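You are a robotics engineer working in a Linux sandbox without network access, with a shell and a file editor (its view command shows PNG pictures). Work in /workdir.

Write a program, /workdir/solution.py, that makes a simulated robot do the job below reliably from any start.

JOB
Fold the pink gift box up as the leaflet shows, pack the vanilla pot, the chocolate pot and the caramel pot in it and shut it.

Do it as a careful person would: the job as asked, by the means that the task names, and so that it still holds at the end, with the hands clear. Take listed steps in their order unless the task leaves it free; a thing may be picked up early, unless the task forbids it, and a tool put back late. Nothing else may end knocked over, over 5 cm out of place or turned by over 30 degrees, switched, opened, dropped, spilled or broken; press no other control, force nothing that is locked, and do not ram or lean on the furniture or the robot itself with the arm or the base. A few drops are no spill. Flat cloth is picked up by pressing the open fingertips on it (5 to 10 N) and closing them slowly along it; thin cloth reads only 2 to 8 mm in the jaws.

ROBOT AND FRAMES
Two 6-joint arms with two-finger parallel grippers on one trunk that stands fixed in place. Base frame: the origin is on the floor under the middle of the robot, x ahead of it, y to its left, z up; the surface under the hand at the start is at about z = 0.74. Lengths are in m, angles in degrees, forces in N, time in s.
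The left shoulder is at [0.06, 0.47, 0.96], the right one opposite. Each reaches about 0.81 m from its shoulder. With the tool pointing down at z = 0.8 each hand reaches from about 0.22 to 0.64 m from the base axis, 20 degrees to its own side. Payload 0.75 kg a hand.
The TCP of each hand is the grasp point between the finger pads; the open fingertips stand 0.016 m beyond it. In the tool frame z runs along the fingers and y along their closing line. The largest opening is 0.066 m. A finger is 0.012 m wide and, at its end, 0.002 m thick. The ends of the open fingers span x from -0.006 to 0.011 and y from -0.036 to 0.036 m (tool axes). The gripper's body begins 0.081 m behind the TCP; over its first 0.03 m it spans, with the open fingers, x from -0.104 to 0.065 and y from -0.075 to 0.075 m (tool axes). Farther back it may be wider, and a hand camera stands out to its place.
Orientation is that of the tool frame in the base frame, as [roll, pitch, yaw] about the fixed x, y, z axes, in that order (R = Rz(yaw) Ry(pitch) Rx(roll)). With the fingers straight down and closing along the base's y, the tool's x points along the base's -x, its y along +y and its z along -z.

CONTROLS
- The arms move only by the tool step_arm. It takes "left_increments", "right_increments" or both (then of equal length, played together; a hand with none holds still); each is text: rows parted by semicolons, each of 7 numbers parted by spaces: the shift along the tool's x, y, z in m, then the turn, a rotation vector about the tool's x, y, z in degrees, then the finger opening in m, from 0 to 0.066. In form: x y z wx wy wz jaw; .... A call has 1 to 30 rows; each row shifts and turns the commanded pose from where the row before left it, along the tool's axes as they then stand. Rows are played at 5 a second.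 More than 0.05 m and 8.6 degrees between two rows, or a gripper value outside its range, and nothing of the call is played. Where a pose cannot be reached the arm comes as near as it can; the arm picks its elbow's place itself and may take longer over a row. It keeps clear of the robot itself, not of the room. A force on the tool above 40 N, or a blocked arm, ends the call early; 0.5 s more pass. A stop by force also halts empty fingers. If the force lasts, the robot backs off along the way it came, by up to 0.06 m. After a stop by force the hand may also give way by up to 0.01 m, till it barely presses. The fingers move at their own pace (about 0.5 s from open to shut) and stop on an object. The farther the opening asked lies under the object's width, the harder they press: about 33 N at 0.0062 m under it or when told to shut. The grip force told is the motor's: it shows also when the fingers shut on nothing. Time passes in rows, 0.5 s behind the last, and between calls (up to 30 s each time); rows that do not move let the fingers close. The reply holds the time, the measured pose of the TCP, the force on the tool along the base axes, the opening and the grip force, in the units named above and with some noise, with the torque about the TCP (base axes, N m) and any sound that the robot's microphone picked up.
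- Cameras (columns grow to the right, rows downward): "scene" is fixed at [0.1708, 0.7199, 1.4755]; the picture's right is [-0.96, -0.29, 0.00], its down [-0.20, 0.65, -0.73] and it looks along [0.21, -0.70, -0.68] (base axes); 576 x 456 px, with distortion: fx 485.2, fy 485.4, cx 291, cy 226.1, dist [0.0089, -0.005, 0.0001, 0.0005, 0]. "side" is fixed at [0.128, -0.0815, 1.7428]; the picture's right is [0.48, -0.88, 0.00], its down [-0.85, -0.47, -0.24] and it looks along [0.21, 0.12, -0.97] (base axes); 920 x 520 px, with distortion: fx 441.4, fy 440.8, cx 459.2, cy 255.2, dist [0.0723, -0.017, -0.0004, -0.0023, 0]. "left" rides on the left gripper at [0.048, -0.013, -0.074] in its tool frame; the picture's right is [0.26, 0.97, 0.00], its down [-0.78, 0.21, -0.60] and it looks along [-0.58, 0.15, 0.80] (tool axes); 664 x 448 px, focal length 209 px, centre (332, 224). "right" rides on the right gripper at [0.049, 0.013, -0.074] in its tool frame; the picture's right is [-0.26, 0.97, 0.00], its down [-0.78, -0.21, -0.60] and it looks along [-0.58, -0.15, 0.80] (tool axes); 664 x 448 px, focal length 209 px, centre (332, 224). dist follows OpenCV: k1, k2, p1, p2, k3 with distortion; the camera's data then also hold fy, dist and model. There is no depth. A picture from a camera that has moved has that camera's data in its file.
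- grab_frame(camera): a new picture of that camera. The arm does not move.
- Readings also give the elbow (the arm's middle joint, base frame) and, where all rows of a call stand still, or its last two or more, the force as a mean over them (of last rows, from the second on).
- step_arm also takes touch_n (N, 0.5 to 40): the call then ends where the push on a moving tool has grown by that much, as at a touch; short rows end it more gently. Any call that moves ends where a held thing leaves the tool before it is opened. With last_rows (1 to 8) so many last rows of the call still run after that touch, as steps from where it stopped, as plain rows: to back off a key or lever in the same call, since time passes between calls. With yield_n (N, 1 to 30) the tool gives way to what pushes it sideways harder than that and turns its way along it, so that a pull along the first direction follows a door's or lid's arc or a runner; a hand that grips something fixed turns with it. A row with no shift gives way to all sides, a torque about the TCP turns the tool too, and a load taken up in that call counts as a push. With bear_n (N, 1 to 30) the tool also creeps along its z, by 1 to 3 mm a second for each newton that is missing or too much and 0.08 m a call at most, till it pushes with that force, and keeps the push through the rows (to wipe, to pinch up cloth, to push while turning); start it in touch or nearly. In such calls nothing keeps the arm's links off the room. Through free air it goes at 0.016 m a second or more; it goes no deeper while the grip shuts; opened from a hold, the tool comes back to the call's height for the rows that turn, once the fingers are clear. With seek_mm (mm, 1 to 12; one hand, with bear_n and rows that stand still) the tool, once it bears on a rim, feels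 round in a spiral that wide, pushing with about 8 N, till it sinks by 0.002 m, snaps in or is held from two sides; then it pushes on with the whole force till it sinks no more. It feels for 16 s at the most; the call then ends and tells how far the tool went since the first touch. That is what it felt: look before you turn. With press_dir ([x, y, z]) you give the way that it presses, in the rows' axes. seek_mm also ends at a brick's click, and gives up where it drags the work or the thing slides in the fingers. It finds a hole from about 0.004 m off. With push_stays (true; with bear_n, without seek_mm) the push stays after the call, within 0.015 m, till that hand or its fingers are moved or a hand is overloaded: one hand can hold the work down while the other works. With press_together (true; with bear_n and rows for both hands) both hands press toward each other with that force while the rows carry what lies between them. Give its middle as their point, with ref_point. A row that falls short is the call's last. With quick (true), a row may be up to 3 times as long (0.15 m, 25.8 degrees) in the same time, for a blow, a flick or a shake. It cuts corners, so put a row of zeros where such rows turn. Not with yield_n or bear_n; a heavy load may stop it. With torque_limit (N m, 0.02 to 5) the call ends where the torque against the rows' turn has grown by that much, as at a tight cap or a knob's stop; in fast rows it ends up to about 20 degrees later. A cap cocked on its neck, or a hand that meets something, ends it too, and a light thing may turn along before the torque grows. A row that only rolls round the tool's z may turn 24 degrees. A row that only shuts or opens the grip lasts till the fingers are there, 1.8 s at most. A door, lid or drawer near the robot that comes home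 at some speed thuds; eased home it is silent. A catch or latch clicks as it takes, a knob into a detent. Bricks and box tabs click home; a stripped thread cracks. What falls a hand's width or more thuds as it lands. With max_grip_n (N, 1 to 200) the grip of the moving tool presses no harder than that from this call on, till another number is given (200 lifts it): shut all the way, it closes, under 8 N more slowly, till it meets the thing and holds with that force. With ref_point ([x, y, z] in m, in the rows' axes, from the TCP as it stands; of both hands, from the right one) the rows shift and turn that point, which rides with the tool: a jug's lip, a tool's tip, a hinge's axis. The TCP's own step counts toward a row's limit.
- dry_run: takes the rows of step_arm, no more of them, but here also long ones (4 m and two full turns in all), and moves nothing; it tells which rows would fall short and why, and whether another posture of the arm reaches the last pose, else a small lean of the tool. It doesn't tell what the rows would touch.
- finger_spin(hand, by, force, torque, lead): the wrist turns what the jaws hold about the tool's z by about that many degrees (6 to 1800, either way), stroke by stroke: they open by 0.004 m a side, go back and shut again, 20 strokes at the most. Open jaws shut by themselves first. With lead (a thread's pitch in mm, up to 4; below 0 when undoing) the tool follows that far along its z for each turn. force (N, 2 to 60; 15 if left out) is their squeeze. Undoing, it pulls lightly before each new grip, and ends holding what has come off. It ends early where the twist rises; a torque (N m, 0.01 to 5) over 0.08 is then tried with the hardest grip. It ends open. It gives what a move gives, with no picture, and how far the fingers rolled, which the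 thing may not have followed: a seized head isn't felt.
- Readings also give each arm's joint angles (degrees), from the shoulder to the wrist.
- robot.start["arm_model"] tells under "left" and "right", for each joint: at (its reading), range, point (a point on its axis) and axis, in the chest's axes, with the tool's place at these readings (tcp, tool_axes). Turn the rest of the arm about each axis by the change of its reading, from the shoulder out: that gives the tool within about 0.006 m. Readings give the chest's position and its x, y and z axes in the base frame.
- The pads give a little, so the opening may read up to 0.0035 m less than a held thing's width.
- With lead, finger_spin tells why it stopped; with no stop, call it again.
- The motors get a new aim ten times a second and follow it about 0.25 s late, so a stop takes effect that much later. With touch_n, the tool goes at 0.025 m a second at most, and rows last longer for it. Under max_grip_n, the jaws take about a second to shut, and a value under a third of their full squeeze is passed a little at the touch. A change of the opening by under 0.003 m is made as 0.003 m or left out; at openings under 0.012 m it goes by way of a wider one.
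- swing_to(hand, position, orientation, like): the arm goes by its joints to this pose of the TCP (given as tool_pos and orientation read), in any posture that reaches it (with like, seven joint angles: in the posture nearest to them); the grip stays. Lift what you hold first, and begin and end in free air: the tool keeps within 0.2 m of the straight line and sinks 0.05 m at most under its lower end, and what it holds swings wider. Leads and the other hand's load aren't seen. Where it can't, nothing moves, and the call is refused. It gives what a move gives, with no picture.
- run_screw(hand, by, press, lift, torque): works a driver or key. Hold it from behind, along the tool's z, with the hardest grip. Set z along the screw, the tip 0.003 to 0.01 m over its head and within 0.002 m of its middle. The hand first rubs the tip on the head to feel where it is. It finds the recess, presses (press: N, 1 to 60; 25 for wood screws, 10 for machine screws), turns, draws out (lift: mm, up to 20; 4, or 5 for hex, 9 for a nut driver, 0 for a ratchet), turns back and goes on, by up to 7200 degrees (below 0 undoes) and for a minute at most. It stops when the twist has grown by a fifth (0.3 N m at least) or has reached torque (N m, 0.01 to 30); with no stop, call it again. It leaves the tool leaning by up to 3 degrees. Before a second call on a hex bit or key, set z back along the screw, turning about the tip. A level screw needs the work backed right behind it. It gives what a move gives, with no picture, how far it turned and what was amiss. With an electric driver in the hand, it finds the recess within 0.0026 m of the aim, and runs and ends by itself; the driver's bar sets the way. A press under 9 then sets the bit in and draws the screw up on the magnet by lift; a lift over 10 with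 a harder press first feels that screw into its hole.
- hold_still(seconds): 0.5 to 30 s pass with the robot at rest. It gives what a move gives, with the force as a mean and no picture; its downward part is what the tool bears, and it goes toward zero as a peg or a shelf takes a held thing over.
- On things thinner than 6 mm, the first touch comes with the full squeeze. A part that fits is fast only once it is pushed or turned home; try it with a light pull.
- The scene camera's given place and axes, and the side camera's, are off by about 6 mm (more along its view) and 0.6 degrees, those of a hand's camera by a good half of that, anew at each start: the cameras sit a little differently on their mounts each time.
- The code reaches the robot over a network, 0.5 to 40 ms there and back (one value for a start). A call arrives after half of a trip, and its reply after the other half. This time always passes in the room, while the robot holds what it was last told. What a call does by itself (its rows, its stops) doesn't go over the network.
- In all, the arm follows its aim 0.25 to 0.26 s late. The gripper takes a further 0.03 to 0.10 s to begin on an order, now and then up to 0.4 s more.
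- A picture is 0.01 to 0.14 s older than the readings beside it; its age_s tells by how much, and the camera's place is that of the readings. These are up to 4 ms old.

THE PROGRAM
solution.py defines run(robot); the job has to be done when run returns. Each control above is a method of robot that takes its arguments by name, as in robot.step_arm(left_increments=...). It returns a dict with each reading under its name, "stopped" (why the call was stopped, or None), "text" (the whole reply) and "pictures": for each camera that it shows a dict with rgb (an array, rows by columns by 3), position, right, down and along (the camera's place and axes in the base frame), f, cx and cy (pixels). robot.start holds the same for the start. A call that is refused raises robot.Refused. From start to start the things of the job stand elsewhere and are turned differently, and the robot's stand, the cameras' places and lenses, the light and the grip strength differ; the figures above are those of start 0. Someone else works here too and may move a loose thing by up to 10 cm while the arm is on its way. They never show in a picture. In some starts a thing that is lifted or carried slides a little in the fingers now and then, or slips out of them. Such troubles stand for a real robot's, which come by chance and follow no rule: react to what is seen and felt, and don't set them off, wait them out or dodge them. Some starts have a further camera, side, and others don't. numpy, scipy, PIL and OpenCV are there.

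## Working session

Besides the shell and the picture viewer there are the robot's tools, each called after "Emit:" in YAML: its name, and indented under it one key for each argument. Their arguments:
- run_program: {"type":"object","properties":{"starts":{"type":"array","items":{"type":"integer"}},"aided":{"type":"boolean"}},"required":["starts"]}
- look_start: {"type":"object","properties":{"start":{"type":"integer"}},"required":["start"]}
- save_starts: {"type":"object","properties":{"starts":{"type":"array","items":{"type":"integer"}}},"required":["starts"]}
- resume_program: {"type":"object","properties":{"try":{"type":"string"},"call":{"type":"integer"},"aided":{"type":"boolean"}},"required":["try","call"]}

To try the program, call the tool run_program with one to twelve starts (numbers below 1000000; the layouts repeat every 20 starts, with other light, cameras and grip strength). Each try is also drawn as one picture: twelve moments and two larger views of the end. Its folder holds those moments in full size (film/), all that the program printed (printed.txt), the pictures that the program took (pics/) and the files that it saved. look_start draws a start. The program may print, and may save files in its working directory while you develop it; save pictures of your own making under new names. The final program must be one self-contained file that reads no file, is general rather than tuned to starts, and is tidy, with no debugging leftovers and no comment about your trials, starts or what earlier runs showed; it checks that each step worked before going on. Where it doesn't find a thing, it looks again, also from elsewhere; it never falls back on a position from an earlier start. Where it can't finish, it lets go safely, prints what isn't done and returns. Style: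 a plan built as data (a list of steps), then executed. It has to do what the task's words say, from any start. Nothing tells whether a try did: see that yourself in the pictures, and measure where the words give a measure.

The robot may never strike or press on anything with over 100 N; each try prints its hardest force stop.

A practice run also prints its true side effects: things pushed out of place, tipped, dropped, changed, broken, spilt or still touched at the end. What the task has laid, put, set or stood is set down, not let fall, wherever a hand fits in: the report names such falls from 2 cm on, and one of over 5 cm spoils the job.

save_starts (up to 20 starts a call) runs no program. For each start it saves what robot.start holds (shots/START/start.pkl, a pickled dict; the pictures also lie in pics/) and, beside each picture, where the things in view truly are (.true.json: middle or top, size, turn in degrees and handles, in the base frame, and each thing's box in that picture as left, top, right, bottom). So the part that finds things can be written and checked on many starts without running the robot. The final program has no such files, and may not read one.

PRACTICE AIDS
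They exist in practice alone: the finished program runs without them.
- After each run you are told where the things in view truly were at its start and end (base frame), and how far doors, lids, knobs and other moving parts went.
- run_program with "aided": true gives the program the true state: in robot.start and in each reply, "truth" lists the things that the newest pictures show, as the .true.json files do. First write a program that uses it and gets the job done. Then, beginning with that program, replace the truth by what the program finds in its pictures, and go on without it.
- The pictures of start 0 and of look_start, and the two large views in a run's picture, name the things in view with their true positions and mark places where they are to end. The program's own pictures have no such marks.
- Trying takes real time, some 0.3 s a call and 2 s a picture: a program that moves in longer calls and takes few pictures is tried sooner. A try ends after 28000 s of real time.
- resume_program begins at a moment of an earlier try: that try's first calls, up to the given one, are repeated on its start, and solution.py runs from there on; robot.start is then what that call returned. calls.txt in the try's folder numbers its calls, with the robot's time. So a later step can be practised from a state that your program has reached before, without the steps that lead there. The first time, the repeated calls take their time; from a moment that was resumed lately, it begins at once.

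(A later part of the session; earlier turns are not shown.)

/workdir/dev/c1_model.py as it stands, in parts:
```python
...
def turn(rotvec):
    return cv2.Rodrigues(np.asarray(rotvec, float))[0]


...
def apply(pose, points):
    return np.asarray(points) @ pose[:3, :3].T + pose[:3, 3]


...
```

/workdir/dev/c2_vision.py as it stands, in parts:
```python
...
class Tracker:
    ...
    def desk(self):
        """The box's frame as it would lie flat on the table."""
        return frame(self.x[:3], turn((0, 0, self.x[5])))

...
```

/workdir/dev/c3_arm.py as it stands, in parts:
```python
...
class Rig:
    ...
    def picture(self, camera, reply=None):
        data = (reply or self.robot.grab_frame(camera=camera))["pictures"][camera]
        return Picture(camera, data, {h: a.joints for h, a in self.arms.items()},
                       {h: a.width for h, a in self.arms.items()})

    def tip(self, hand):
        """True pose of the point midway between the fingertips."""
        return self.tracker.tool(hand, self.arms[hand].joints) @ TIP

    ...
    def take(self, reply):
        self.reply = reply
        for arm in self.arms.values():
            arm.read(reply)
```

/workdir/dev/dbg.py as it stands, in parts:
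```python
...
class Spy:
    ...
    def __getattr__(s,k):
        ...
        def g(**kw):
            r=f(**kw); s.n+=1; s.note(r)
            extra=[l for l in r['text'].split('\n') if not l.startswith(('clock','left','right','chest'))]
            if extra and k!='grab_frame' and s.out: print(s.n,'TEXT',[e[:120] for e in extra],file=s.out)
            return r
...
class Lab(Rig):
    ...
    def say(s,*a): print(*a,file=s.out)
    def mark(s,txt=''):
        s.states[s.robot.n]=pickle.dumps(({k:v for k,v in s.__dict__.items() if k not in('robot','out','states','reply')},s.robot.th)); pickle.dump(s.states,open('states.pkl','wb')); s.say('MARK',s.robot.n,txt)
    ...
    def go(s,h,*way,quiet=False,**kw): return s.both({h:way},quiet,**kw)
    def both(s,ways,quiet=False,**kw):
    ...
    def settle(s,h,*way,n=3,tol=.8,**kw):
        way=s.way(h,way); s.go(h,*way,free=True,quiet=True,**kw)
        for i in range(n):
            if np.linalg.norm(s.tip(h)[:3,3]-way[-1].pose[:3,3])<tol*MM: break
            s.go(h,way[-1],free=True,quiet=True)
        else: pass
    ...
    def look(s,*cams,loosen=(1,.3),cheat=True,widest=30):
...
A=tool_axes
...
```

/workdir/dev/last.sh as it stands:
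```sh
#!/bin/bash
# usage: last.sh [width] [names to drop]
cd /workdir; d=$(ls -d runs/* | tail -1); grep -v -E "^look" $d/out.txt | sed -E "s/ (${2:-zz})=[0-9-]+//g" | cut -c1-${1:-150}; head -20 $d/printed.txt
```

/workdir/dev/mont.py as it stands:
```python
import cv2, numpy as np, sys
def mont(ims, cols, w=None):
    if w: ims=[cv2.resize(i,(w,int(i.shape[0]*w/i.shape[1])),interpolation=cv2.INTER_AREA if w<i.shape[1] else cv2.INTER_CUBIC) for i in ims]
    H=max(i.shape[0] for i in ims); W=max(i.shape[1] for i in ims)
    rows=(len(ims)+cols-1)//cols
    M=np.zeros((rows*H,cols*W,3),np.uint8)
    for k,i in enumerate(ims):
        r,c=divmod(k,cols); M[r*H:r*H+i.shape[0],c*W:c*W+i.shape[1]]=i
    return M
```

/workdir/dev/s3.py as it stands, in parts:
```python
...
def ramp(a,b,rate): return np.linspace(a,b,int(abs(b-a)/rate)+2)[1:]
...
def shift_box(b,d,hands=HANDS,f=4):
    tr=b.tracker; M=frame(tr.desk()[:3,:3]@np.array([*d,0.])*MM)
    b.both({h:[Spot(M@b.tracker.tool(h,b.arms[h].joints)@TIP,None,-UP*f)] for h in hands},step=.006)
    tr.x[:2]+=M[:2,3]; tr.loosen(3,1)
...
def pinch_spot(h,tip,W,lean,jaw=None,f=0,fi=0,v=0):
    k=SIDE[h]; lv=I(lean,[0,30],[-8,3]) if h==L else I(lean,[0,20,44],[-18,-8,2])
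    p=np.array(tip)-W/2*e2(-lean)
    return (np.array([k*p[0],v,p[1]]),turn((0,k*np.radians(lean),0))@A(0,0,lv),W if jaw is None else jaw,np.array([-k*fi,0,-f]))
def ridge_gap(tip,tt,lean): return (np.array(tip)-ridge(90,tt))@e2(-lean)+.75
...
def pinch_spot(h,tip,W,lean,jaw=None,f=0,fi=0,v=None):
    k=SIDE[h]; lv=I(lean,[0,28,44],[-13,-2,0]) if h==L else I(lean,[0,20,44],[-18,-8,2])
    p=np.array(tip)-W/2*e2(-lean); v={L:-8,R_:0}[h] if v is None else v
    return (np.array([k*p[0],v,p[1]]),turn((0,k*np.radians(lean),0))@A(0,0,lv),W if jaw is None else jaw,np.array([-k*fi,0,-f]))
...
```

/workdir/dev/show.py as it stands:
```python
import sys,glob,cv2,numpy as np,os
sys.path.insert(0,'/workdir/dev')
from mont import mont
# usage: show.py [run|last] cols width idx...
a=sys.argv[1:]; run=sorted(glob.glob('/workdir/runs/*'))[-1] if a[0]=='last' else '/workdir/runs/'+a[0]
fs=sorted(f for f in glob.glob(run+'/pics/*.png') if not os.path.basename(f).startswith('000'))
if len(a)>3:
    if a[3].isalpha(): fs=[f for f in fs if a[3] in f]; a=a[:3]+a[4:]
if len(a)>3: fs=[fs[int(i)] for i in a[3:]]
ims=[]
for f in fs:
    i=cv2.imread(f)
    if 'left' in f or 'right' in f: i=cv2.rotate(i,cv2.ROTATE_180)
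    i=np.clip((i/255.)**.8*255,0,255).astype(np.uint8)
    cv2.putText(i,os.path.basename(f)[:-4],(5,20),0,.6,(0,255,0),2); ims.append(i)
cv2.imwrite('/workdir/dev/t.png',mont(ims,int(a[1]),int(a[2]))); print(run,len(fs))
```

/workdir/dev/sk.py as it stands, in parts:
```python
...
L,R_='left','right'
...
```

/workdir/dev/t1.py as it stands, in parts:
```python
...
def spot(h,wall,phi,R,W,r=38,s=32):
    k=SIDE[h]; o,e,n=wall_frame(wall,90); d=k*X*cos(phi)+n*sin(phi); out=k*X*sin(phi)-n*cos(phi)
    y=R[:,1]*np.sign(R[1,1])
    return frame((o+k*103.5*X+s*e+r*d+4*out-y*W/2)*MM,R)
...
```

```bash
cd /workdir; cat > solution.py <<'E'
import sys; sys.path.insert(0,'/workdir/dev')
from s3 import *
def run(robot):
    b=Lab(robot,('079',322)); h=L
    S=lambda *a,**k:pinch_spot(L,*a,**k); G=lambda w,a,tt=60:ridge_gap((106,w),tt,a)
    w=(inv(b.tracker.desk())@b.tip(L))[2,3]/MM; b.say(w)
    w=36
    for a in (8,18,28,38,48,56): b.go(L,S((106,w),G(w,a),a,0,16,2),swing=3)
    for f in (20,22,22): b.go(L,*[S((106,w-2),G(w,56),56,0,f,2)]*4,swing=3)
    for a in (48,40,32): b.go(L,S((106,w-1),G(w,a,85),a,0,18,2),swing=2)
    b.mark()
E
```

```text
(no output)
```

Emit:
resume_program:
  try: "079_start6"
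  call: 322
  aided: true

```text
start 6: the program ran to its end; ended at 670 s after 12 calls; force stops 0; side effects: gift box is still touched; gift box right side is still touched; gift box right inner is still touched; gift box left side is still touched; gift box left inner is still touched; picture: runs/080_start6/film.png
truly, at the start (base frame, m): pink gift box middle [0.35, 0.163, 0.741], turned -108.0 degrees; vanilla pot middle [0.341, -0.184, 0.771], turned -87.0 degrees; pink gift box inside top [0.354, 0.161, 0.742], turned -108.0 degrees; chocolate pot middle [0.428, -0.161, 0.771], turned -75.0 degrees; caramel pot middle [0.515, -0.138, 0.771], turned -63.0 degrees; pink gift box front wall middle [0.275, 0.187, 0.741], turned to 0.0 degrees (shut 90.0, open 0.0); pink gift box back wall middle [0.425, 0.138, 0.741], turned to -0.0 degrees (shut 90.0, open 0.0); pink gift box right outer wall middle [0.308, 0.035, 0.741], turned to -0.0 degrees (shut 90.0, open 0.0); pink gift box right front ear middle [0.237, 0.068, 0.741], turned to -0.0 degrees (shut 90.0, open 0.0); pink gift box right back ear middle [0.384, 0.019, 0.741], turned to 0.0 degrees (shut 90.0, open 0.0); pink gift box right wall top middle [0.299, 0.007, 0.741], turned to -0.0 degrees (shut 90.0, open 0.0); pot board middle [0.428, -0.161, 0.745], turned -75.0 degrees; pink gift box right inner wall middle [0.289, -0.022, 0.741], turned to -0.0 degrees (shut 90.0, open 0.0); pink gift box lid middle [0.499, 0.113, 0.741], turned to -0.0 degrees (shut 90.0, open 0.0); pink gift box left outer wall middle [0.392, 0.29, 0.741], turned to -0.0 degrees (shut 90.0, open 0.0); pink gift box right lid wing middle [0.463, 0.001, 0.741], turned to 0.0 degrees (shut 90.0,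 open 0.0)
truly, at the end (base frame, m): pink gift box middle [0.341, 0.122, 0.741], turned -89.0 degrees; vanilla pot middle [0.341, -0.184, 0.771], turned -87.0 degrees; pink gift box inside top [0.345, 0.123, 0.742], turned -89.0 degrees; chocolate pot middle [0.428, -0.161, 0.771], turned -75.0 degrees; caramel pot middle [0.515, -0.138, 0.771], turned -63.0 degrees; pink gift box right outer wall middle [0.344, 0.017, 0.769], turned to 90.0 degrees (shut 90.0, open 0.0); pink gift box right inner wall middle [0.344, 0.021, 0.769], turned to 84.2 degrees (shut 90.0, open 0.0); pink gift box left wall top middle [0.339, 0.227, 0.799], turned to 16.3 degrees (shut 90.0, open 0.0); pink gift box left inner wall middle [0.339, 0.216, 0.776], turned to 140.6 degrees (shut 90.0, open 0.0); pink gift box left outer wall middle [0.339, 0.228, 0.769], turned to 90.5 degrees (shut 90.0, open 0.0); pink gift box right front ear middle [0.314, 0.018, 0.768], turned to 89.5 degrees (shut 90.0, open 0.0); pink gift box right back ear middle [0.373, 0.02, 0.767], turned to 89.5 degrees (shut 90.0, open 0.0); pink gift box left front ear middle [0.309, 0.225, 0.768], turned to 90.1 degrees (shut 90.0, open 0.0); pink gift box right wall top middle [0.344, 0.019, 0.797], turned to 96.3 degrees (shut 90.0, open 0.0); pink gift box left back ear middle [0.368, 0.226, 0.767], turned to 90.0 degrees (shut 90.0, open 0.0); pink gift box left lid wing middle [0.413, 0.242, 0.842], turned to 12.1 degrees (shut 90.0, open 0.0)
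truly, parts that move: pink gift box front wall turns from 90 (shut) to 0 (open) degrees: 0 at the start, 0 to 88 on the way, 88 at the end; pink gift box back wall turns from 90 (shut) to 0 (open) degrees: -0 at the start, -0 to 90.2 on the way, 90.2 at the end; pink gift box right outer wall turns from 90 (shut) to 0 (open) degrees: -0 at the start, -0 to 90.1 on the way, 90 at the end; pink gift box right front ear turns from 90 (shut) to 0 (open) degrees: -0 at the start, -0 to 89.6 on the way, 89.5 at the end; pink gift box right back ear turns from 90 (shut) to 0 (open) degrees: 0 at the start, 0 to 89.6 on the way, 89.5 at the end; pink gift box right wall top turns from 90 (shut) to 0 (open) degrees: -0 at the start, -0 to 96.3 on the way, 96.3 at the end; pink gift box right inner wall turns from 90 (shut) to 0 (open) degrees: -0 at the start, -0 to 84.7 on the way, 84.2 at the end; pink gift box lid turns from 90 (shut) to 0 (open) degrees: -0 at the start, -0 to -0 on the way, -0 at the end
```

```bash
cd /workdir; dev/last.sh 170 'ri|ro|rt|lw|rw|rbe|rfe'
```

```text
32.35355547467733
323 l -102,-8,37 e -1.3,-3.0,-4.2 F 6,7,3 j6.1/17 | 341,122,741 -89 t0 lbe=90 lfe=90 li=125 lo=90 lt=55
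324 l -100,-8,38 e -1.2,-4.2,-5.4 F 3,3,8 j10.2/18 | 341,122,741 -89 t0 lbe=90 lfe=90 li=130 lo=90 lt=42
325 l -99,-8,40 e -1.0,-5.2,-7.1 F 4,2,8 j14.6/18 | 341,122,741 -89 t0 lbe=90 lfe=90 li=135 lo=90 lt=27
326 l -99,-8,42 e -0.8,-5.4,-7.9 F 5,4,5 j18.7/18 | 341,123,741 -89 t0 lbe=90 lfe=90 li=143 lo=90 lt=8
327 l -99,-8,44 e -0.5,-5.3,-7.5 F 2,3,9 j22.1/19 | 341,123,741 -89 t0 lbe=90 lfe=90 li=152 lo=90 lt=-11
328 l -100,-8,45 e -0.8,-5.3,-7.2 F 2,4,6 j24.5/17 | 341,123,741 -89 t0 lbe=90 lfe=90 li=156 lo=90 lt=-22
329 l -100,-8,43 e -0.6,-5.1,-5.3 F -0,1,19 j24.5/17 | 341,123,741 -89 t0 lbe=90 lfe=90 li=155 lo=90 lt=-22
330 l -100,-8,43 e -0.6,-5.1,-5.3 F -0,3,20 j24.5/17 | 341,123,741 -89 t0 lbe=90 lfe=90 li=155 lo=90 lt=-22
331 l -100,-8,43 e -0.6,-5.1,-5.4 F -1,3,19 j24.5/17 | 341,123,741 -89 t0 lbe=90 lfe=90 li=155 lo=90 lt=-22
332 l -99,-8,42 e -1.1,-5.0,-3.2 F -5,-6,8 j20.4/15 | 341,123,741 -89 t0 lbe=90 lfe=90 li=149 lo=90 lt=-5
333 l -99,-8,41 e -1.3,-4.6,-1.8 F -5,-5,12 j17.0/16 | 341,122,741 -89 t0 lbe=90 lfe=90 li=144 lo=90 lt=8
334 l -99,-8,39 e -1.0,-4.2,-1.7 F -7,-5,12 j14.6/16 | 341,122,741 -89 t0 lbe=90 lfe=90 li=141 lo=90 lt=16
MARK 334 
```

```bash
cd /workdir; cat >> dev/s3.py <<'E'
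def roll_crease(b,h,w0=33,w=38,lean=56,grip=22,f=10,end=12):
    S=lambda *a,**k:pinch_spot(h,*a,**k); G=lambda w,a,tt=30:ridge_gap((106,w),tt,a)
    b.go(h,S((106.5,w0),6,0,0),S((106.5,w0),6,0,12),*[S((106.5,w),G(w,a)+g,a) for a,g in ((5,8),(20,8),(42,8),(lean,8))],step=.006,swing=4,max_grip_n=grip)
    b.go(h,S((106,w),G(w,lean)+8,lean),free=True)
    b.go(h,*[S((106,w),G(w,lean)+g,lean,f=p) for g,p in ((4,0),(0,2))])
    b.go(h,*[S((106,w),G(w,lean,35),lean,0,f)]*5)
    for a in ramp(lean,end,9): b.go(h,S((106,w),G(w,a,min(95,35+1.4*(lean-a))),a,0,f),swing=2)
    b.take(b.robot.hold_still(seconds=6)); b.mark()
E
cat > solution.py <<'E'
import sys; sys.path.insert(0,'/workdir/dev')
from s3 import *
def run(robot):
    b=Lab(robot,('079',322)); roll_crease(b,L)
E
```

```text
(no output)
```

Emit:
resume_program:
  try: "079_start6"
  call: 322
  aided: true

```text
start 6: the program ran to its end; ended at 677 s after 10 calls; force stops 0; side effects: gift box is still touched; gift box right side is still touched; gift box right inner is still touched; gift box left side is still touched; gift box left inner is still touched; picture: runs/081_start6/film.png
truly, at the start (base frame, m): pink gift box middle [0.35, 0.163, 0.741], turned -108.0 degrees; vanilla pot middle [0.341, -0.184, 0.771], turned -87.0 degrees; pink gift box inside top [0.354, 0.161, 0.742], turned -108.0 degrees; chocolate pot middle [0.428, -0.161, 0.771], turned -75.0 degrees; caramel pot middle [0.515, -0.138, 0.771], turned -63.0 degrees; pink gift box front wall middle [0.275, 0.187, 0.741], turned to 0.0 degrees (shut 90.0, open 0.0); pink gift box back wall middle [0.425, 0.138, 0.741], turned to -0.0 degrees (shut 90.0, open 0.0); pink gift box right outer wall middle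 [0.308, 0.035, 0.741], turned to -0.0 degrees (shut 90.0, open 0.0); pink gift box right front ear middle [0.237, 0.068, 0.741], turned to -0.0 degrees (shut 90.0, open 0.0); pink gift box right back ear middle [0.384, 0.019, 0.741], turned to 0.0 degrees (shut 90.0, open 0.0); pink gift box right wall top middle [0.299, 0.007, 0.741], turned to -0.0 degrees (shut 90.0, open 0.0); pot board middle [0.428, -0.161, 0.745], turned -75.0 degrees; pink gift box right inner wall middle [0.289, -0.022, 0.741], turned to -0.0 degrees (shut 90.0, open 0.0); pink gift box lid middle [0.499, 0.113, 0.741], turned to -0.0 degrees (shut 90.0, open 0.0); pink gift box left outer wall middle [0.392, 0.29, 0.741], turned to -0.0 degrees (shut 90.0, open 0.0); pink gift box right lid wing middle [0.463, 0.001, 0.741], turned to 0.0 degrees (shut 90.0, open 0.0)
truly, at the end (base frame, m): pink gift box middle [0.342, 0.122, 0.741], turned -89.0 degrees; vanilla pot middle [0.341, -0.184, 0.771], turned -87.0 degrees; pink gift box inside top [0.346, 0.122, 0.742], turned -89.0 degrees; chocolate pot middle [0.428, -0.161, 0.771], turned -75.0 degrees; caramel pot middle [0.515, -0.138, 0.771], turned -63.0 degrees; pink gift box left wall top middle [0.34, 0.226, 0.797], turned to 96.8 degrees (shut 90.0, open 0.0); pink gift box right outer wall middle [0.344, 0.016, 0.769], turned to 90.0 degrees (shut 90.0, open 0.0); pink gift box right inner wall middle [0.344, 0.021, 0.769], turned to 84.3 degrees (shut 90.0, open 0.0); pink gift box right front ear middle [0.315, 0.018, 0.768], turned to 89.5 degrees (shut 90.0, open 0.0); pink gift box left outer wall middle [0.34, 0.228, 0.769], turned to 89.6 degrees (shut 90.0, open 0.0); pink gift box left inner wall middle [0.34, 0.223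, 0.769], turned to 83.6 degrees (shut 90.0, open 0.0); pink gift box right wall top middle [0.344, 0.019, 0.797], turned to 96.2 degrees (shut 90.0, open 0.0); pink gift box left front ear middle [0.311, 0.225, 0.768], turned to 89.4 degrees (shut 90.0, open 0.0); pink gift box left lid wing middle [0.415, 0.241, 0.842], turned to 12.1 degrees (shut 90.0, open 0.0); pink gift box front wall middle [0.29, 0.121, 0.769], turned to 88.6 degrees (shut 90.0, open 0.0); pink gift box right lid wing middle [0.423, 0.005, 0.84], turned to 0.1 degrees (shut 90.0, open 0.0)
truly, parts that move: pink gift box front wall turns from 90 (shut) to 0 (open) degrees: 0 at the start, 0 to 88.6 on the way, 88.6 at the end; pink gift box back wall turns from 90 (shut) to 0 (open) degrees: -0 at the start, -0 to -0 on the way, -0 at the end; pink gift box right outer wall turns from 90 (shut) to 0 (open) degrees: -0 at the start, -0 to 90 on the way, 90 at the end; pink gift box right front ear turns from 90 (shut) to 0 (open) degrees: -0 at the start, -0 to 89.5 on the way, 89.5 at the end; pink gift box right back ear turns from 90 (shut) to 0 (open) degrees: 0 at the start, 0 to 0 on the way, 0 at the end; pink gift box right wall top turns from 90 (shut) to 0 (open) degrees: -0 at the start, -0 to 96.4 on the way, 96.2 at the end; pink gift box right inner wall turns from 90 (shut) to 0 (open) degrees: -0 at the start, -0 to 84.3 on the way, 84.3 at the end; pink gift box lid turns from 90 (shut) to 0 (open) degrees: -0 at the start, -0 to -0 on the way, -0 at the end
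```

```bash
cd /workdir; dev/last.sh 170 'ri|ro|rt|lw|rw|rbe|rfe'
```

```text
323 l -98,-8,50 e -1.7,-0.0,-0.0 F -1,2,4 j29.2/0 | 342,122,741 -89 t0 F=88 lfe=89 li=78 lo=90 lt=32
324 l -98,-8,50 e -1.6,1.3,-0.4 F -4,-4,2 j29.2/0 | 342,122,741 -89 t0 F=88 lfe=90 li=78 lo=90 lt=32
325 l -100,-8,47 e -1.5,2.0,0.3 F -1,-0,1 j21.8/1 | 342,122,741 -89 t0 F=88 lfe=90 li=86 lo=90 lt=34
326 l -100,-8,47 e -4.0,2.4,0.1 F -3,1,16 j18.0/22 | 342,122,741 -89 t0 F=88 lfe=89 li=105 lo=88 lt=40
327 l -99,-8,45 e -2.9,2.3,2.1 F -7,-4,10 j15.0/25 | 342,122,741 -89 t0 F=88 lfe=89 li=113 lo=89 lt=51
328 l -99,-8,43 e -2.3,2.6,2.8 F -7,-5,11 j13.3/21 | 342,122,741 -89 t0 F=88 lfe=90 li=107 lo=90 lt=73
329 TEXT ['heard: click']
329 l -99,-8,42 e -2.4,2.7,3.1 F -7,-5,12 j10.9/28 | 342,122,741 -89 t0 F=88 lfe=89 li=84 lo=90 lt=97
330 l -100,-8,40 e -1.7,2.8,4.0 F -7,-5,13 j9.5/28 | 342,122,741 -89 t0 F=88 lfe=90 li=84 lo=90 lt=97
331 l -101,-8,39 e -1.5,2.9,4.7 F -9,-6,24 j7.5/28 | 342,122,741 -89 t0 F=88 lfe=89 li=84 lo=90 lt=97
MARK 332 
```

```bash
cd /workdir; cat > solution.py <<'E'
import sys; sys.path.insert(0,'/workdir/dev')
from s3 import *
def run(robot):
    b=Lab(robot,('081',332)); h=L; S=lambda *a,**k:pinch_spot(L,*a,**k)
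    b.go(L,S((106,40),8,12),S((106,40),8,12,24),S((103.3,45),0,0,30),max_grip_n=200)
    C=lambda h,w,j,f=0:pinch_spot(h,(103.3,w),0,0,j,f)
    b.go(L,C(L,20,30),free=True); b.go(L,C(L,8,30),C(L,6,12),*[C(L,6,0)]*3)
    b.go(R_,C(R_,2,0))
    d=(b.tracker.x[1]-.085)/MM
    shift_box(b,(d,0),f=2)
    b.both({h:[C(h,6,0),C(h,6,30),C(h,6,30),C(h,120,30),C(h,125,66)] for h in HANDS}); b.look(*HANDS); b.mark()
    for n in ('vanilla pot','chocolate pot','caramel pot','pot board'): b.say(b.robot.th[n])
    p=apply(inv(b.tracker.desk()),b.robot.th['vanilla pot']['centre'])/MM
    b.go(R_,(p+(0,0,130),A(90,20,0),66),far=True,free=True); b.look(R_); b.picture('scene')
    b.go(R_,(p+(0,0,60),A(90,20,0),66),free=True); b.look(R_)
E
```

```text
(no output)
```

Emit:
resume_program:
  try: "081_start6"
  call: 332
  aided: true

```text
start 6: the program ran to its end; ended at 694 s after 13 calls; force stops 0; side effects: none; picture: runs/082_start6/film.png
truly, at the start (base frame, m): pink gift box middle [0.35, 0.163, 0.741], turned -108.0 degrees; vanilla pot middle [0.341, -0.184, 0.771], turned -87.0 degrees; pink gift box inside top [0.354, 0.161, 0.742], turned -108.0 degrees; chocolate pot middle [0.428, -0.161, 0.771], turned -75.0 degrees; caramel pot middle [0.515, -0.138, 0.771], turned -63.0 degrees; pink gift box front wall middle [0.275, 0.187, 0.741], turned to 0.0 degrees (shut 90.0, open 0.0); pink gift box back wall middle [0.425, 0.138, 0.741], turned to -0.0 degrees (shut 90.0, open 0.0); pink gift box right outer wall middle [0.308, 0.035, 0.741], turned to -0.0 degrees (shut 90.0, open 0.0); pink gift box right front ear middle [0.237, 0.068, 0.741], turned to -0.0 degrees (shut 90.0, open 0.0); pink gift box right back ear middle [0.384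, 0.019, 0.741], turned to 0.0 degrees (shut 90.0, open 0.0); pink gift box right wall top middle [0.299, 0.007, 0.741], turned to -0.0 degrees (shut 90.0, open 0.0); pot board middle [0.428, -0.161, 0.745], turned -75.0 degrees; pink gift box right inner wall middle [0.289, -0.022, 0.741], turned to -0.0 degrees (shut 90.0, open 0.0); pink gift box lid middle [0.499, 0.113, 0.741], turned to -0.0 degrees (shut 90.0, open 0.0); pink gift box left outer wall middle [0.392, 0.29, 0.741], turned to -0.0 degrees (shut 90.0, open 0.0); pink gift box right lid wing middle [0.463, 0.001, 0.741], turned to 0.0 degrees (shut 90.0, open 0.0)
truly, at the end (base frame, m): pink gift box middle [0.344, 0.085, 0.741], turned -89.0 degrees; vanilla pot middle [0.349, -0.183, 0.772], turned -87.0 degrees; pink gift box inside top [0.348, 0.085, 0.742], turned -89.0 degrees; chocolate pot middle [0.428, -0.161, 0.771], turned -75.0 degrees; caramel pot middle [0.515, -0.138, 0.771], turned -63.0 degrees; pink gift box left wall top middle [0.342, 0.189, 0.797], turned to 93.9 degrees (shut 90.0, open 0.0); pink gift box left lid wing middle [0.417, 0.204, 0.842], turned to 12.1 degrees (shut 90.0, open 0.0); pink gift box left inner wall middle [0.342, 0.186, 0.769], turned to 85.4 degrees (shut 90.0, open 0.0); pink gift box left outer wall middle [0.342, 0.191, 0.769], turned to 89.5 degrees (shut 90.0, open 0.0); pink gift box left front ear middle [0.313, 0.188, 0.768], turned to 89.4 degrees (shut 90.0, open 0.0); pot board middle [0.428, -0.161, 0.745], turned -75.0 degrees; pink gift box lid middle [0.422, 0.086, 0.839], turned to -32.8 degrees (shut 90.0, open 0.0); pink gift box tuck flap middle [0.462, 0.087, 0.902], turned to 0.2 degrees (shut 90.0, open 0.0); pink gift box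 front wall middle [0.293, 0.084, 0.769], turned to 89.1 degrees (shut 90.0, open 0.0); pink gift box back wall middle [0.395, 0.086, 0.769], turned to 90.1 degrees (shut 90.0, open 0.0); pink gift box right wall top middle [0.346, -0.019, 0.797], turned to 94.8 degrees (shut 90.0, open 0.0)
truly, parts that move: pink gift box front wall turns from 90 (shut) to 0 (open) degrees: 0 at the start, 0 to 89.1 on the way, 89.1 at the end; pink gift box back wall turns from 90 (shut) to 0 (open) degrees: -0 at the start, -0 to 90.1 on the way, 90.1 at the end; pink gift box right outer wall turns from 90 (shut) to 0 (open) degrees: -0 at the start, -0 to 90 on the way, 89.5 at the end; pink gift box right front ear turns from 90 (shut) to 0 (open) degrees: -0 at the start, -0 to 89.5 on the way, 89.4 at the end; pink gift box right back ear turns from 90 (shut) to 0 (open) degrees: 0 at the start, 0 to 89.4 on the way, 89.4 at the end; pink gift box right wall top turns from 90 (shut) to 0 (open) degrees: -0 at the start, -0 to 96.4 on the way, 94.8 at the end; pink gift box right inner wall turns from 90 (shut) to 0 (open) degrees: -0 at the start, -0 to 84.4 on the way, 84.4 at the end; pink gift box lid turns from 90 (shut) to 0 (open) degrees: -0 at the start, -32.8 to -0 on the way, -32.8 at the end
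```

```bash
cd /workdir; dev/last.sh 330 'ri|ro|rt|lw|rw|rbe|rfe'; python dev/show.py last 2 640 -4 -3 -2 -1
```

```text
333 l -103,-8,45 e 1.4,0.5,0.7 F -4,-4,1 j30.3/0 | 342,122,741 -89 t0 F=89 lfe=89 li=84 lo=90 lt=95
334 l -103,-8,20 e 0.1,-0.2,-0.4 F 1,0,4 j30.3/0 | 342,122,741 -89 t0 F=89 lfe=89 li=84 lo=90 lt=95
335 l -103,-8,6 e -0.2,-0.5,-0.3 F 2,1,6 j5.4/28 | 342,122,741 -89 t0 F=89 lfe=90 li=85 lo=90 lt=95
336 r 103,0,2 e -0.4,-0.8,1.2 F 4,-3,-4 j5.1/28 | 342,122,742 -89 t0 F=89 lfe=90 li=85 lo=90 lt=95
337 l -65,-8,6 e -1.6,1.5,0.8 F -6,-5,2 j5.4/27 | 344,86,741 -89 t0 F=89 lfe=90 li=85 lo=90 lt=95
337 r 141,-1,3 e -1.9,0.9,-1.4 F -8,4,-2 j5.1/28 | 344,86,741 -89 t0 F=89 lfe=90 li=85 lo=90 lt=95
338 l -103,-8,125 e -1.7,3.0,2.1 F 0,0,-5 j66.0/0 | 344,85,741 -89 t0 lfe=89 li=85 lo=90 lt=94 L=-33
338 r 103,0,125 e -1.2,-0.4,-0.1 F -1,1,-4 j66.0/0 | 344,85,741 -89 t0 lfe=89 li=85 lo=90 lt=94 L=-33
MARK 340 
{'name': 'vanilla pot', 'centre': [0.341, -0.184, 0.771], 'size': [0.049, 0.049, 0.043], 'yaw': -87.0, 'tilt': 0, 'foot_top_z': [0.75, 0.793]}
{'name': 'chocolate pot', 'centre': [0.428, -0.161, 0.771], 'size': [0.049, 0.049, 0.043], 'yaw': -75.0, 'tilt': 0, 'foot_top_z': [0.75, 0.793]}
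{'name': 'caramel pot', 'centre': [0.515, -0.138, 0.771], 'size': [0.049, 0.049, 0.043], 'yaw': -63.0, 'tilt': 0, 'foot_top_z': [0.75, 0.793]}
{'name': 'pot board', 'centre': [0.428, -0.161, 0.745], 'size': [0.1, 0.28, 0.01], 'yaw': -75.0, 'tilt': 0, 'foot_top_z': [0.74, 0.75]}
341 r 271,-9,161 e -2.2,0.5,1.6 F -4,5,-1 j66.0/0 | 344,85,741 -89 t0 B=90 F=89 lbe=89 lfe=89 li=85 lo=90 lt=94 L=-33
344 r 271,-9,91 e -0.5,-0.1,0.9 F -0,2,4 j66.0/0 | 344,85,741 -89 t0 B=90 F=89 lfe=89 li=85 lo=90 lt=94 L=-33
/workdir/runs/082_start6 4
```

View /workdir/dev/t.png

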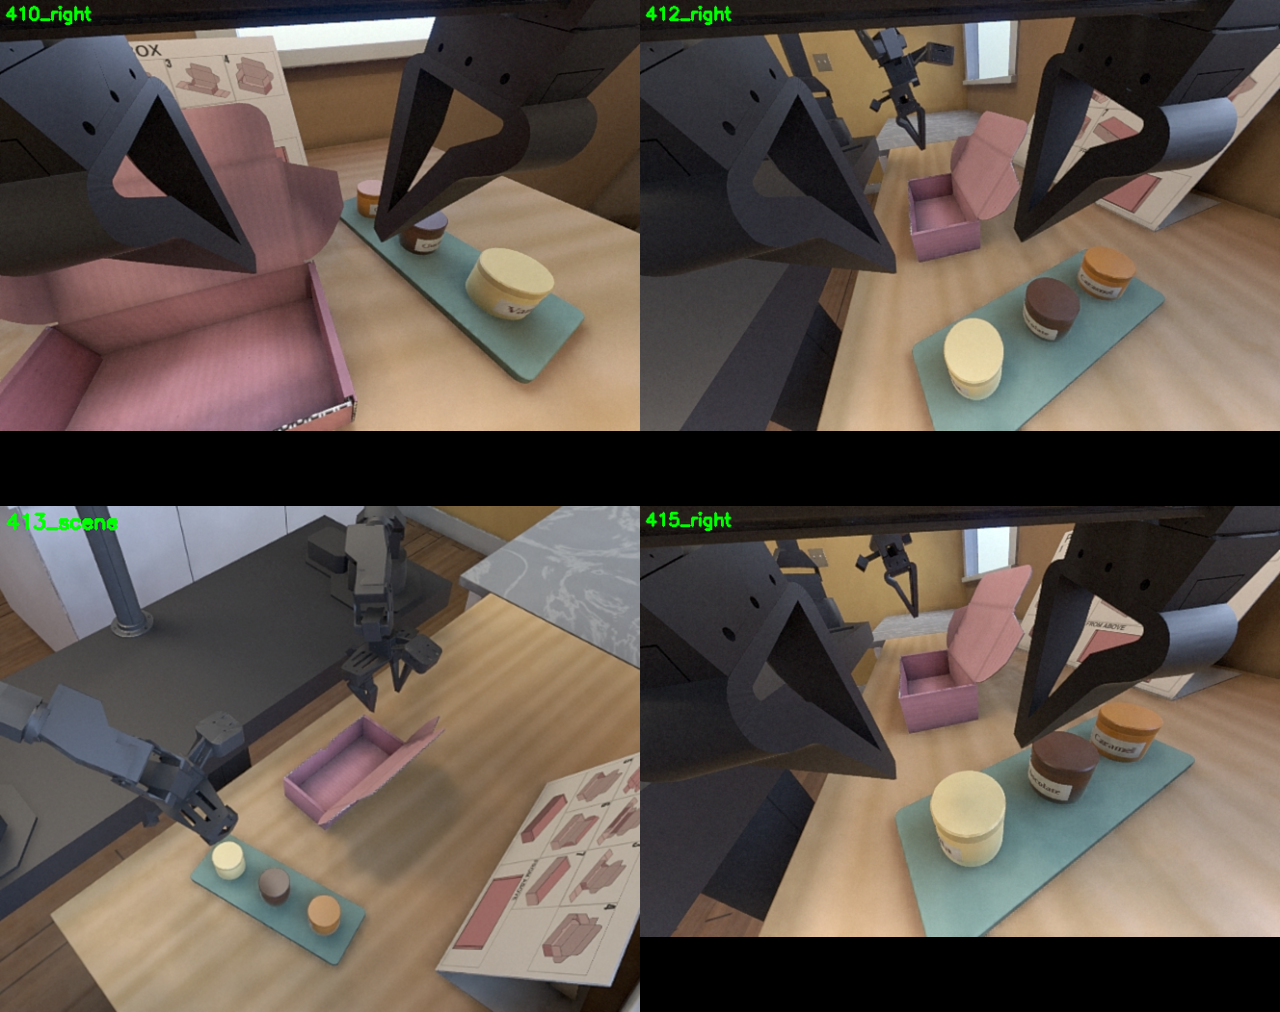

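```bash
cd /workdir; cat >> dev/s3.py <<'E'
def pot_spot(p,R,jaw,up=0,f=0): return (np.add(p,(0,0,34+up))+8*R[:,2],R,jaw,f)
def pack(b,name,u,lean,v=2):
    h=R_; R=A(90,lean,0); get=lambda:apply(inv(b.tracker.desk()),b.robot.th[name]['centre'])/MM-(0,0,21.5)
    p=get(); b.go(h,pot_spot(p,R,66,95),far=True,free=True); b.look(h); p=get(); b.say(name,p)
    b.settle(h,pot_spot(p,R,66,30),n=1); b.settle(h,pot_spot(p,R,66),n=1)
    b.go(h,*[pot_spot(p,R,W) for W in (58,30,30,30,30,30)],max_grip_n=18)
    b.go(h,pot_spot(p,R,None,8),pot_spot(p,R,None,70),step=.012); b.look(h); b.say(name,get(),b.robot.th[name]['tilt'])
    q=np.array([u,v,1.5])
    b.go(h,pot_spot((p[0],v,p[2]),R,None,70),pot_spot(q,R,None,75),free=True); b.look(h); b.say(name,get(),b.robot.th[name]['tilt'])
    b.settle(h,pot_spot(q,R,None,50),n=1); b.go(h,pot_spot(q,R,None,8),free=True); b.go(h,pot_spot(q,R,None,0),pot_spot(q,R,None,-1,3),step=.003)
    b.go(h,pot_spot(q,R,None,0),*[pot_spot(q,R,56,0)]*3); b.go(h,pot_spot(q,R,56,30),pot_spot(q,R,56,90),step=.012); b.look(h); b.say(name,get(),b.robot.th[name]['tilt']); b.mark()
E
cat > solution.py <<'E'
import sys; sys.path.insert(0,'/workdir/dev')
from s3 import *
def run(robot):
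    b=Lab(robot,('082',340))
    b.go(L,([-280,-20,200],A(0,0,0),66),far=True)
    for n,u,lean in (('vanilla',-48,28),('chocolate',6,20),('caramel',60,10)): pack(b,n+' pot',u,lean)
E
```

```text
(no output)
```

Emit:
resume_program:
  try: "082_start6"
  call: 340
  aided: true

```text
start 6: the program ran to its end; ended at 766 s after 55 calls; force stops 2, the hardest at 40 N; side effects: gift pot was dropped, not set down; caramel pot was let fall 12 cm into its place; picture: runs/083_start6/film.png
truly, at the start (base frame, m): pink gift box middle [0.35, 0.163, 0.741], turned -108.0 degrees; vanilla pot middle [0.341, -0.184, 0.771], turned -87.0 degrees; pink gift box inside top [0.354, 0.161, 0.742], turned -108.0 degrees; chocolate pot middle [0.428, -0.161, 0.771], turned -75.0 degrees; caramel pot middle [0.515, -0.138, 0.771], turned -63.0 degrees; pink gift box front wall middle [0.275, 0.187, 0.741], turned to 0.0 degrees (shut 90.0, open 0.0); pink gift box back wall middle [0.425, 0.138, 0.741], turned to -0.0 degrees (shut 90.0, open 0.0); pink gift box right outer wall middle [0.308, 0.035, 0.741], turned to -0.0 degrees (shut 90.0, open 0.0); pink gift box right front ear middle [0.237, 0.068, 0.741], turned to -0.0 degrees (shut 90.0, open 0.0); pink gift box right back ear middle [0.384, 0.019, 0.741], turned to 0.0 degrees (shut 90.0, open 0.0); pink gift box right wall top middle [0.299, 0.007, 0.741], turned to -0.0 degrees (shut 90.0, open 0.0); pot board middle [0.428, -0.161, 0.745], turned -75.0 degrees; pink gift box right inner wall middle [0.289, -0.022, 0.741], turned to -0.0 degrees (shut 90.0, open 0.0); pink gift box lid middle [0.499, 0.113, 0.741], turned to -0.0 degrees (shut 90.0, open 0.0); pink gift box left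 outer wall middle [0.392, 0.29, 0.741], turned to -0.0 degrees (shut 90.0, open 0.0); pink gift box right lid wing middle [0.463, 0.001, 0.741], turned to 0.0 degrees (shut 90.0, open 0.0)
truly, at the end (base frame, m): pink gift box middle [0.407, 0.284, 0.741], turned -141.0 degrees; vanilla pot middle [0.369, -0.175, 0.771], turned -95.0 degrees; pink gift box inside top [0.409, 0.281, 0.742], turned -141.0 degrees; chocolate pot middle [0.403, 0.273, 0.763], turned -128.0 degrees; caramel pot middle [0.379, 0.124, 0.761], turned -71.0 degrees; pink gift box right lid wing middle [0.365, 0.147, 0.839], turned to -1.1 degrees (shut 90.0, open 0.0); pink gift box tuck flap middle [0.483, 0.189, 0.9], turned to 0.2 degrees (shut 90.0, open 0.0); pink gift box right back ear middle [0.344, 0.196, 0.767], turned to 89.4 degrees (shut 90.0, open 0.0); pink gift box right wall top middle [0.326, 0.219, 0.797], turned to 94.7 degrees (shut 90.0, open 0.0); pink gift box lid middle [0.456, 0.222, 0.838], turned to -33.9 degrees (shut 90.0, open 0.0); pink gift box right outer wall middle [0.324, 0.217, 0.769], turned to 89.5 degrees (shut 90.0, open 0.0); pink gift box right inner wall middle [0.328, 0.22, 0.769], turned to 84.6 degrees (shut 90.0, open 0.0); pink gift box front wall middle [0.374, 0.324, 0.769], turned to 89.4 degrees (shut 90.0, open 0.0); pink gift box back wall middle [0.439, 0.244, 0.769], turned to 89.6 degrees (shut 90.0, open 0.0); pink gift box left wall top middle [0.487, 0.349, 0.797], turned to 93.7 degrees (shut 90.0, open 0.0); pink gift box left front ear middle [0.469, 0.371, 0.768], turned to 89.4 degrees (shut 90.0, open 0.0)
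truly, parts that move: pink gift box front wall turns from 90 (shut) to 0 (open) degrees: 0 at the start, 0 to 89.4 on the way, 89.4 at the end; pink gift box back wall turns from 90 (shut) to 0 (open) degrees: -0 at the start, -0 to 90.1 on the way, 89.6 at the end; pink gift box right outer wall turns from 90 (shut) to 0 (open) degrees: -0 at the start, -0 to 90 on the way, 89.5 at the end; pink gift box right front ear turns from 90 (shut) to 0 (open) degrees: -0 at the start, -0 to 89.5 on the way, 89.4 at the end; pink gift box right back ear turns from 90 (shut) to 0 (open) degrees: 0 at the start, 0 to 89.5 on the way, 89.4 at the end; pink gift box right wall top turns from 90 (shut) to 0 (open) degrees: -0 at the start, -0 to 96.3 on the way, 94.7 at the end; pink gift box right inner wall turns from 90 (shut) to 0 (open) degrees: -0 at the start, -0 to 84.6 on the way, 84.6 at the end; pink gift box lid turns from 90 (shut) to 0 (open) degrees: -0 at the start, -35 to -0 on the way, -33.9 at the end
```

```bash
cd /workdir; dev/last.sh 100 'ri|ro|rt|lw|rw|rbe|rfe|lbe|lfe|li|lo|lt|F|B'; python dev/show.py last 3 440 1 2 3 -4 -2 -1
```

```text
341 l -280,-20,200 e -1.4,-0.5,-0.4 F 3,5,-1 j66.0/0 | 344,85,741 -89 t0 L=-33
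342 r 267,-9,131 e -2.6,0.6,1.2 F -4,6,-1 j66.0/0 | 344,85,741 -89 t0
vanilla pot [270.   -9.2   9.4]
347 TEXT ['stops so far: 1, the hardest at 40 N', 'stopped in row 1 (right hand): the force on the t
STOP stopped in row 1 (right hand): the force on the tool passed its limit at 40 N (the readings are
348 TEXT ['stops so far: 1, the hardest at 40 N']
348 r 266,-9,36 e -2.3,20.1,17.0 F -1,6,13 j31.3/3 | 344,85,741 -89 t0
349 TEXT ['stops so far: 1, the hardest at 40 N']
349 r 266,-9,106 e -4.3,1.3,4.7 F -1,-2,-6 j29.9/0 | 344,85,741 -89 t0
vanilla pot [263.8  21.    9.4] 0
351 TEXT ['stops so far: 1, the hardest at 40 N']
351 r -52,2,103 e -2.5,1.9,7.1 F 11,-7,-0 j29.9/0 | 344,85,741 -89 t0 L=-33
vanilla pot [263.2  21.4   9.4] 0
353 TEXT ['stops so far: 1, the hardest at 40 N']
354 TEXT ['stops so far: 1, the hardest at 40 N']
355 TEXT ['stops so far: 1, the hardest at 40 N']
355 r -52,2,36 e -0.9,2.9,2.0 F -2,2,2 j29.9/0 | 344,85,741 -89 t0 L=-33
356 TEXT ['stops so far: 1, the hardest at 40 N']
356 r -52,2,27 e 2.1,0.2,-4.8 F -1,1,2 j29.9/0 | 344,85,742 -89 t1 L=-33
357 TEXT ['stops so far: 1, the hardest at 40 N']
357 r -52,2,28 e -2.9,2.0,4.8 F -1,1,-5 j55.8/0 | 346,86,741 -89 t0 L=-33
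358 TEXT ['stops so far: 1, the hardest at 40 N']
358 r -52,2,118 e -2.5,0.7,3.5 F -4,1,-4 j55.8/0 | 346,86,741 -89 t0 L=-33
vanilla pot [263.1  21.3   9.4] 0
MARK 359 
360 TEXT ['stops so far: 1, the hardest at 40 N']
360 r 246,79,131 e -1.5,0.3,0.6 F -4,8,-1 j66.0/0 | 350,81,741 -90 t0 L=-33
chocolate pot [241.4  75.8   9.3]
362 TEXT ['stops so far: 1, the hardest at 40 N']
363 TEXT ['stops so far: 1, the hardest at 40 N']
364 TEXT ['stops so far: 1, the hardest at 40 N']
365 TEXT ['stops so far: 1, the hardest at 40 N']
366 TEXT ['stops so far: 1, the hardest at 40 N']
366 r 239,76,36 e -4.3,6.9,13.6 F -0,1,15 j47.9/17 | 350,81,741 -90 t0 L=-33
367 TEXT ['stops so far: 1, the hardest at 40 N']
367 r 239,76,106 e 2.6,-3.2,-3.8 F -1,0,-6 j47.9/16 | 350,81,741 -90 t0 L=-33
chocolate pot [248.4  70.5  62.4] 2
369 TEXT ['stops so far: 1, the hardest at 40 N']
369 r 3,2,103 e 2.1,-1.2,-6.0 F 8,-6,-0 j47.9/17 | 350,81,741 -90 t0 L=-33
chocolate pot [11.8  3.6 57.3] 2
371 TEXT ['stops so far: 1, the hardest at 40 N']
372 TEXT ['stops so far: 1, the hardest at 40 N']
373 TEXT ['stops so far: 1, the hardest at 40 N']
373 r 3,2,36 e -0.7,1.4,5.8 F -1,-0,3 j47.9/17 | 350,81,741 -90 t0 L=-33
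374 TEXT ['stops so far: 1, the hardest at 40 N']
374 r 3,2,27 e -4.8,2.7,12.4 F 3,-1,17 j47.6/17 | 350,81,741 -90 t0 L=-33
375 TEXT ['stops so far: 1, the hardest at 40 N']
375 r 3,2,28 e -3.5,1.9,10.6 F -2,2,-1 j55.8/0 | 350,81,741 -90 t0 L=-33
376 TEXT ['stops so far: 1, the hardest at 40 N']
376 r 3,2,118 e 1.6,1.8,-0.5 F -2,0,-5 j55.8/0 | 350,81,741 -90 t0 L=-33
chocolate pot [5.2 6.  1.3] 0
MARK 377 
378 TEXT ['stops so far: 1, the hardest at 40 N']
378 r 219,164,130 e 2.9,0.7,2.0 F -7,11,-2 j65.6/0 | 436,16,741 -101 t0 L=-34
caramel pot [136.6 106.1   9.4]
380 TEXT ['stops so far: 1, the hardest at 40 N']
381 TEXT ['stops so far: 1, the hardest at 40 N']
382 TEXT ['stops so far: 1, the hardest at 40 N']
383 TEXT ['stops so far: 1, the hardest at 40 N']
384 TEXT ['stops so far: 1, the hardest at 40 N']
384 r 135,106,35 e -0.5,0.1,0.2 F 2,-3,0 j47.9/15 | 441,17,741 -97 t0 L=-34
385 TEXT ['stops so far: 1, the hardest at 40 N']
385 r 135,106,105 e 0.7,-0.3,-3.7 F -1,1,-5 j47.9/16 | 435,31,741 -100 t0 L=-27
caramel pot [154.8 103.8  77.4] 0
387 TEXT ['stops so far: 1, the hardest at 40 N']
387 r 59,2,103 e 0.1,1.5,-1.2 F 9,-6,-1 j47.9/16 | 407,145,741 -119 t0 L=-26
caramel pot [142.4 106.8  75.4] 0
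389 TEXT ['stops so far: 1, the hardest at 40 N']
MISS 0.0732597096927626
390 TEXT ['stops so far: 1, the hardest at 40 N']
MISS 0.0767779474682553
391 TEXT ['stops so far: 2, the hardest at 40 N', 'stopped in row 4 (right hand): the force on the t
STOP stopped in row 4 (right hand): the force on the tool passed its limit at 40 N (the readings are
MISS 0.12424435208190715
391 r 59,2,36 e 11.6,-2.1,10.4 F -7,-0,-1 j47.9/16 | 406,272,741 -136 t0 L=-28
392 TEXT ['stops so far: 2, the hardest at 40 N']
MISS 0.1300321531813375
392 r 59,2,27 e -4.7,0.6,112.1 F -10,1,-0 j47.9/16 | 406,274,741 -136 t0 L=-26
393 TEXT ['heard: thud', 'stops so far: 2, the hardest at 40 N']
MISS 0.1293649212102552
393 r 59,2,28 e -9.7,1.0,133.0 F -5,0,-3 j56.1/0 | 406,274,741 -136 t0 L=-27
394 TEXT ['stops so far: 2, the hardest at 40 N']
MISS 0.06064924022497837
394 r 59,2,118 e 15.5,-2.8,6.0 F -17,1,-1 j56.1/0 | 407,284,741 -141 t0 L=-34
caramel pot [120.7 107.2  -0.6] 0
MARK 395 
/workdir/runs/083_start6 6
```

View /workdir/dev/t.png

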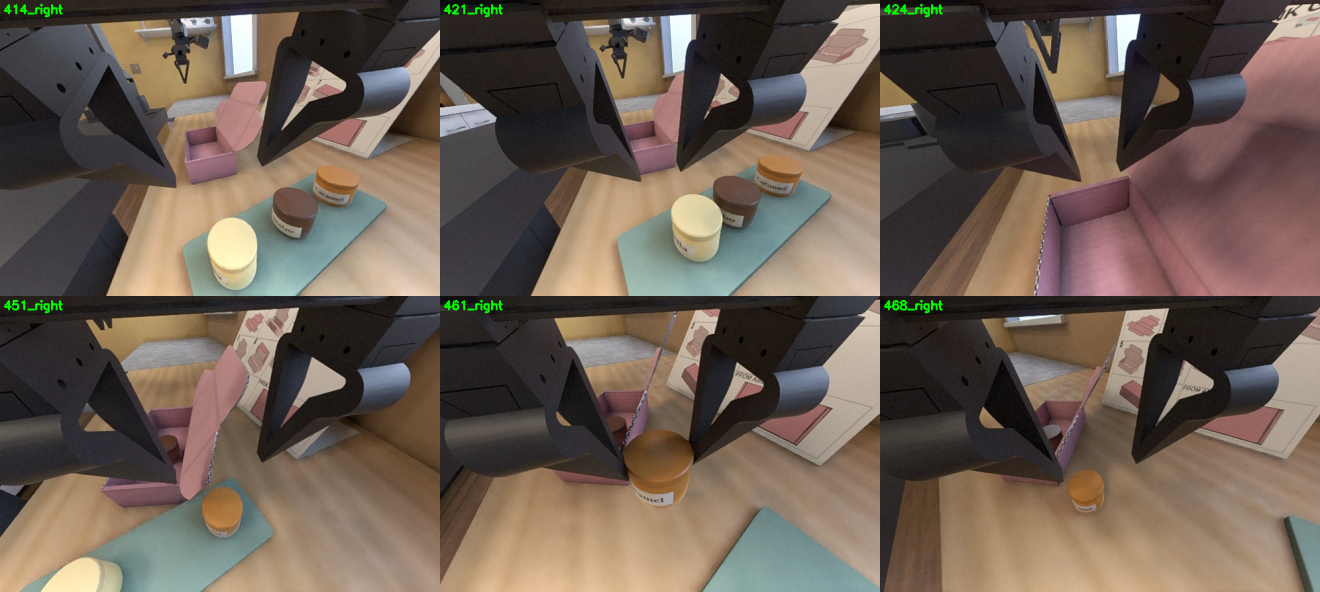

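```bash
cd /workdir; sed -i "s/if not l.startswith(('clock','left','right','chest'))/if not l.startswith(('clock','left','right','chest','stops so'))/" dev/dbg.py; cat >> dev/s3.py <<'E'
def here(b,h):
    T=inv(b.tracker.desk())@b.tip(h); return T[:3,3]/MM,T[:3,:3]
def travel(b,h,spot,H=215):
    p,R=here(b,h); q=np.array(spot[0],float)
    if p[2]<H: b.go(h,([*p[:2],H],R),quiet=True)
    b.go(h,([*q[:2],max(H,q[2])],spot[1],spot[2]),far=True,free=True,quiet=True)
    b.go(h,spot,free=True)
def pack(b,name,u,lean,v=1):
    h=R_; R0=A(90,lean,0); get=lambda n=name:apply(inv(b.tracker.desk()),b.robot.th[n]['centre'])/MM-(0,0,21.5)
    p=get(); R=R0; travel(b,h,pot_spot(p,R,66,45))
    for k in range(5):
        b.look(h); q=get(); b.say(name,q)
        if k and np.linalg.norm(q-p)<1.5: break
        p=q; others=[get(n+' pot') for n in ('vanilla','chocolate','caramel') if n+' pot'!=name]
        def room(a):
            y=turn((0,0,np.radians(a)))@(0,1,0); return min(min(np.linalg.norm((p+s*39*y-o)[:2]) for o in others for s in(-1,1))-33,12)-abs(a)/20
        a=max(range(-45,61,15),key=room); R=turn((0,0,np.radians(a)))@R0; b.say('turn',a,room(a))
        b.settle(h,pot_spot(p,R,66,35),n=1)
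    b.settle(h,pot_spot(p,R,66),n=1)
    b.go(h,*[pot_spot(p,R,W) for W in (58,30,30,30,30,30)],max_grip_n=18)
    b.go(h,pot_spot(p,R,None,8),pot_spot(p,R,None,70),step=.012); b.look(h); b.say(name,get(),b.robot.th[name]['tilt'])
    q=np.array([u,v,1.5]); R=R0
    b.go(h,pot_spot((p[0],v,p[2]),R,None,70),pot_spot(q,R,None,75),free=True); b.look(h); b.say(name,get(),b.robot.th[name]['tilt'])
    b.settle(h,pot_spot(q,R,None,50),n=1); b.go(h,pot_spot(q,R,None,8),free=True); b.go(h,pot_spot(q,R,None,0),pot_spot(q,R,None,-1,3),step=.003)
    b.go(h,pot_spot(q,R,None,0),*[pot_spot(q,R,56,0)]*3); b.go(h,pot_spot(q,R,56,30),pot_spot(q,R,56,90),step=.012); b.look(h); b.say(name,get(),b.robot.th[name]['tilt']); b.mark()
    b.go(h,pot_spot((190,-10,0),R,66,100),quiet=True)
E
cat > solution.py <<'E'
import sys; sys.path.insert(0,'/workdir/dev')
from s3 import *
def run(robot):
    b=Lab(robot,('081',332)); h=L; S=lambda *a,**k:pinch_spot(L,*a,**k)
    b.go(L,S((106,40),8,12),S((106,40),8,12,24),S((103.3,45),0,0,30),max_grip_n=200)
    C=lambda h,w,j,f=0:pinch_spot(h,(103.3,w),0,0,j,f)
    b.go(L,C(L,20,30),free=True); b.go(L,C(L,8,30),C(L,6,12),*[C(L,6,0)]*3)
    b.go(R_,C(R_,2,0))
    d=(b.tracker.x[1]-.06)/MM
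    shift_box(b,(d,0),f=2)
    b.both({h:[C(h,6,0),C(h,6,30),C(h,6,30),C(h,120,30),C(h,125,66)] for h in HANDS}); b.look(*HANDS); b.mark()
    b.go(L,([-280,-20,200],A(0,0,0),66),far=True)
    for n,u,lean in (('vanilla',-48,28),('chocolate',6,18),('caramel',60,8)): pack(b,n+' pot',u,lean)
    b.mark()
E
```

```text
(no output)
```

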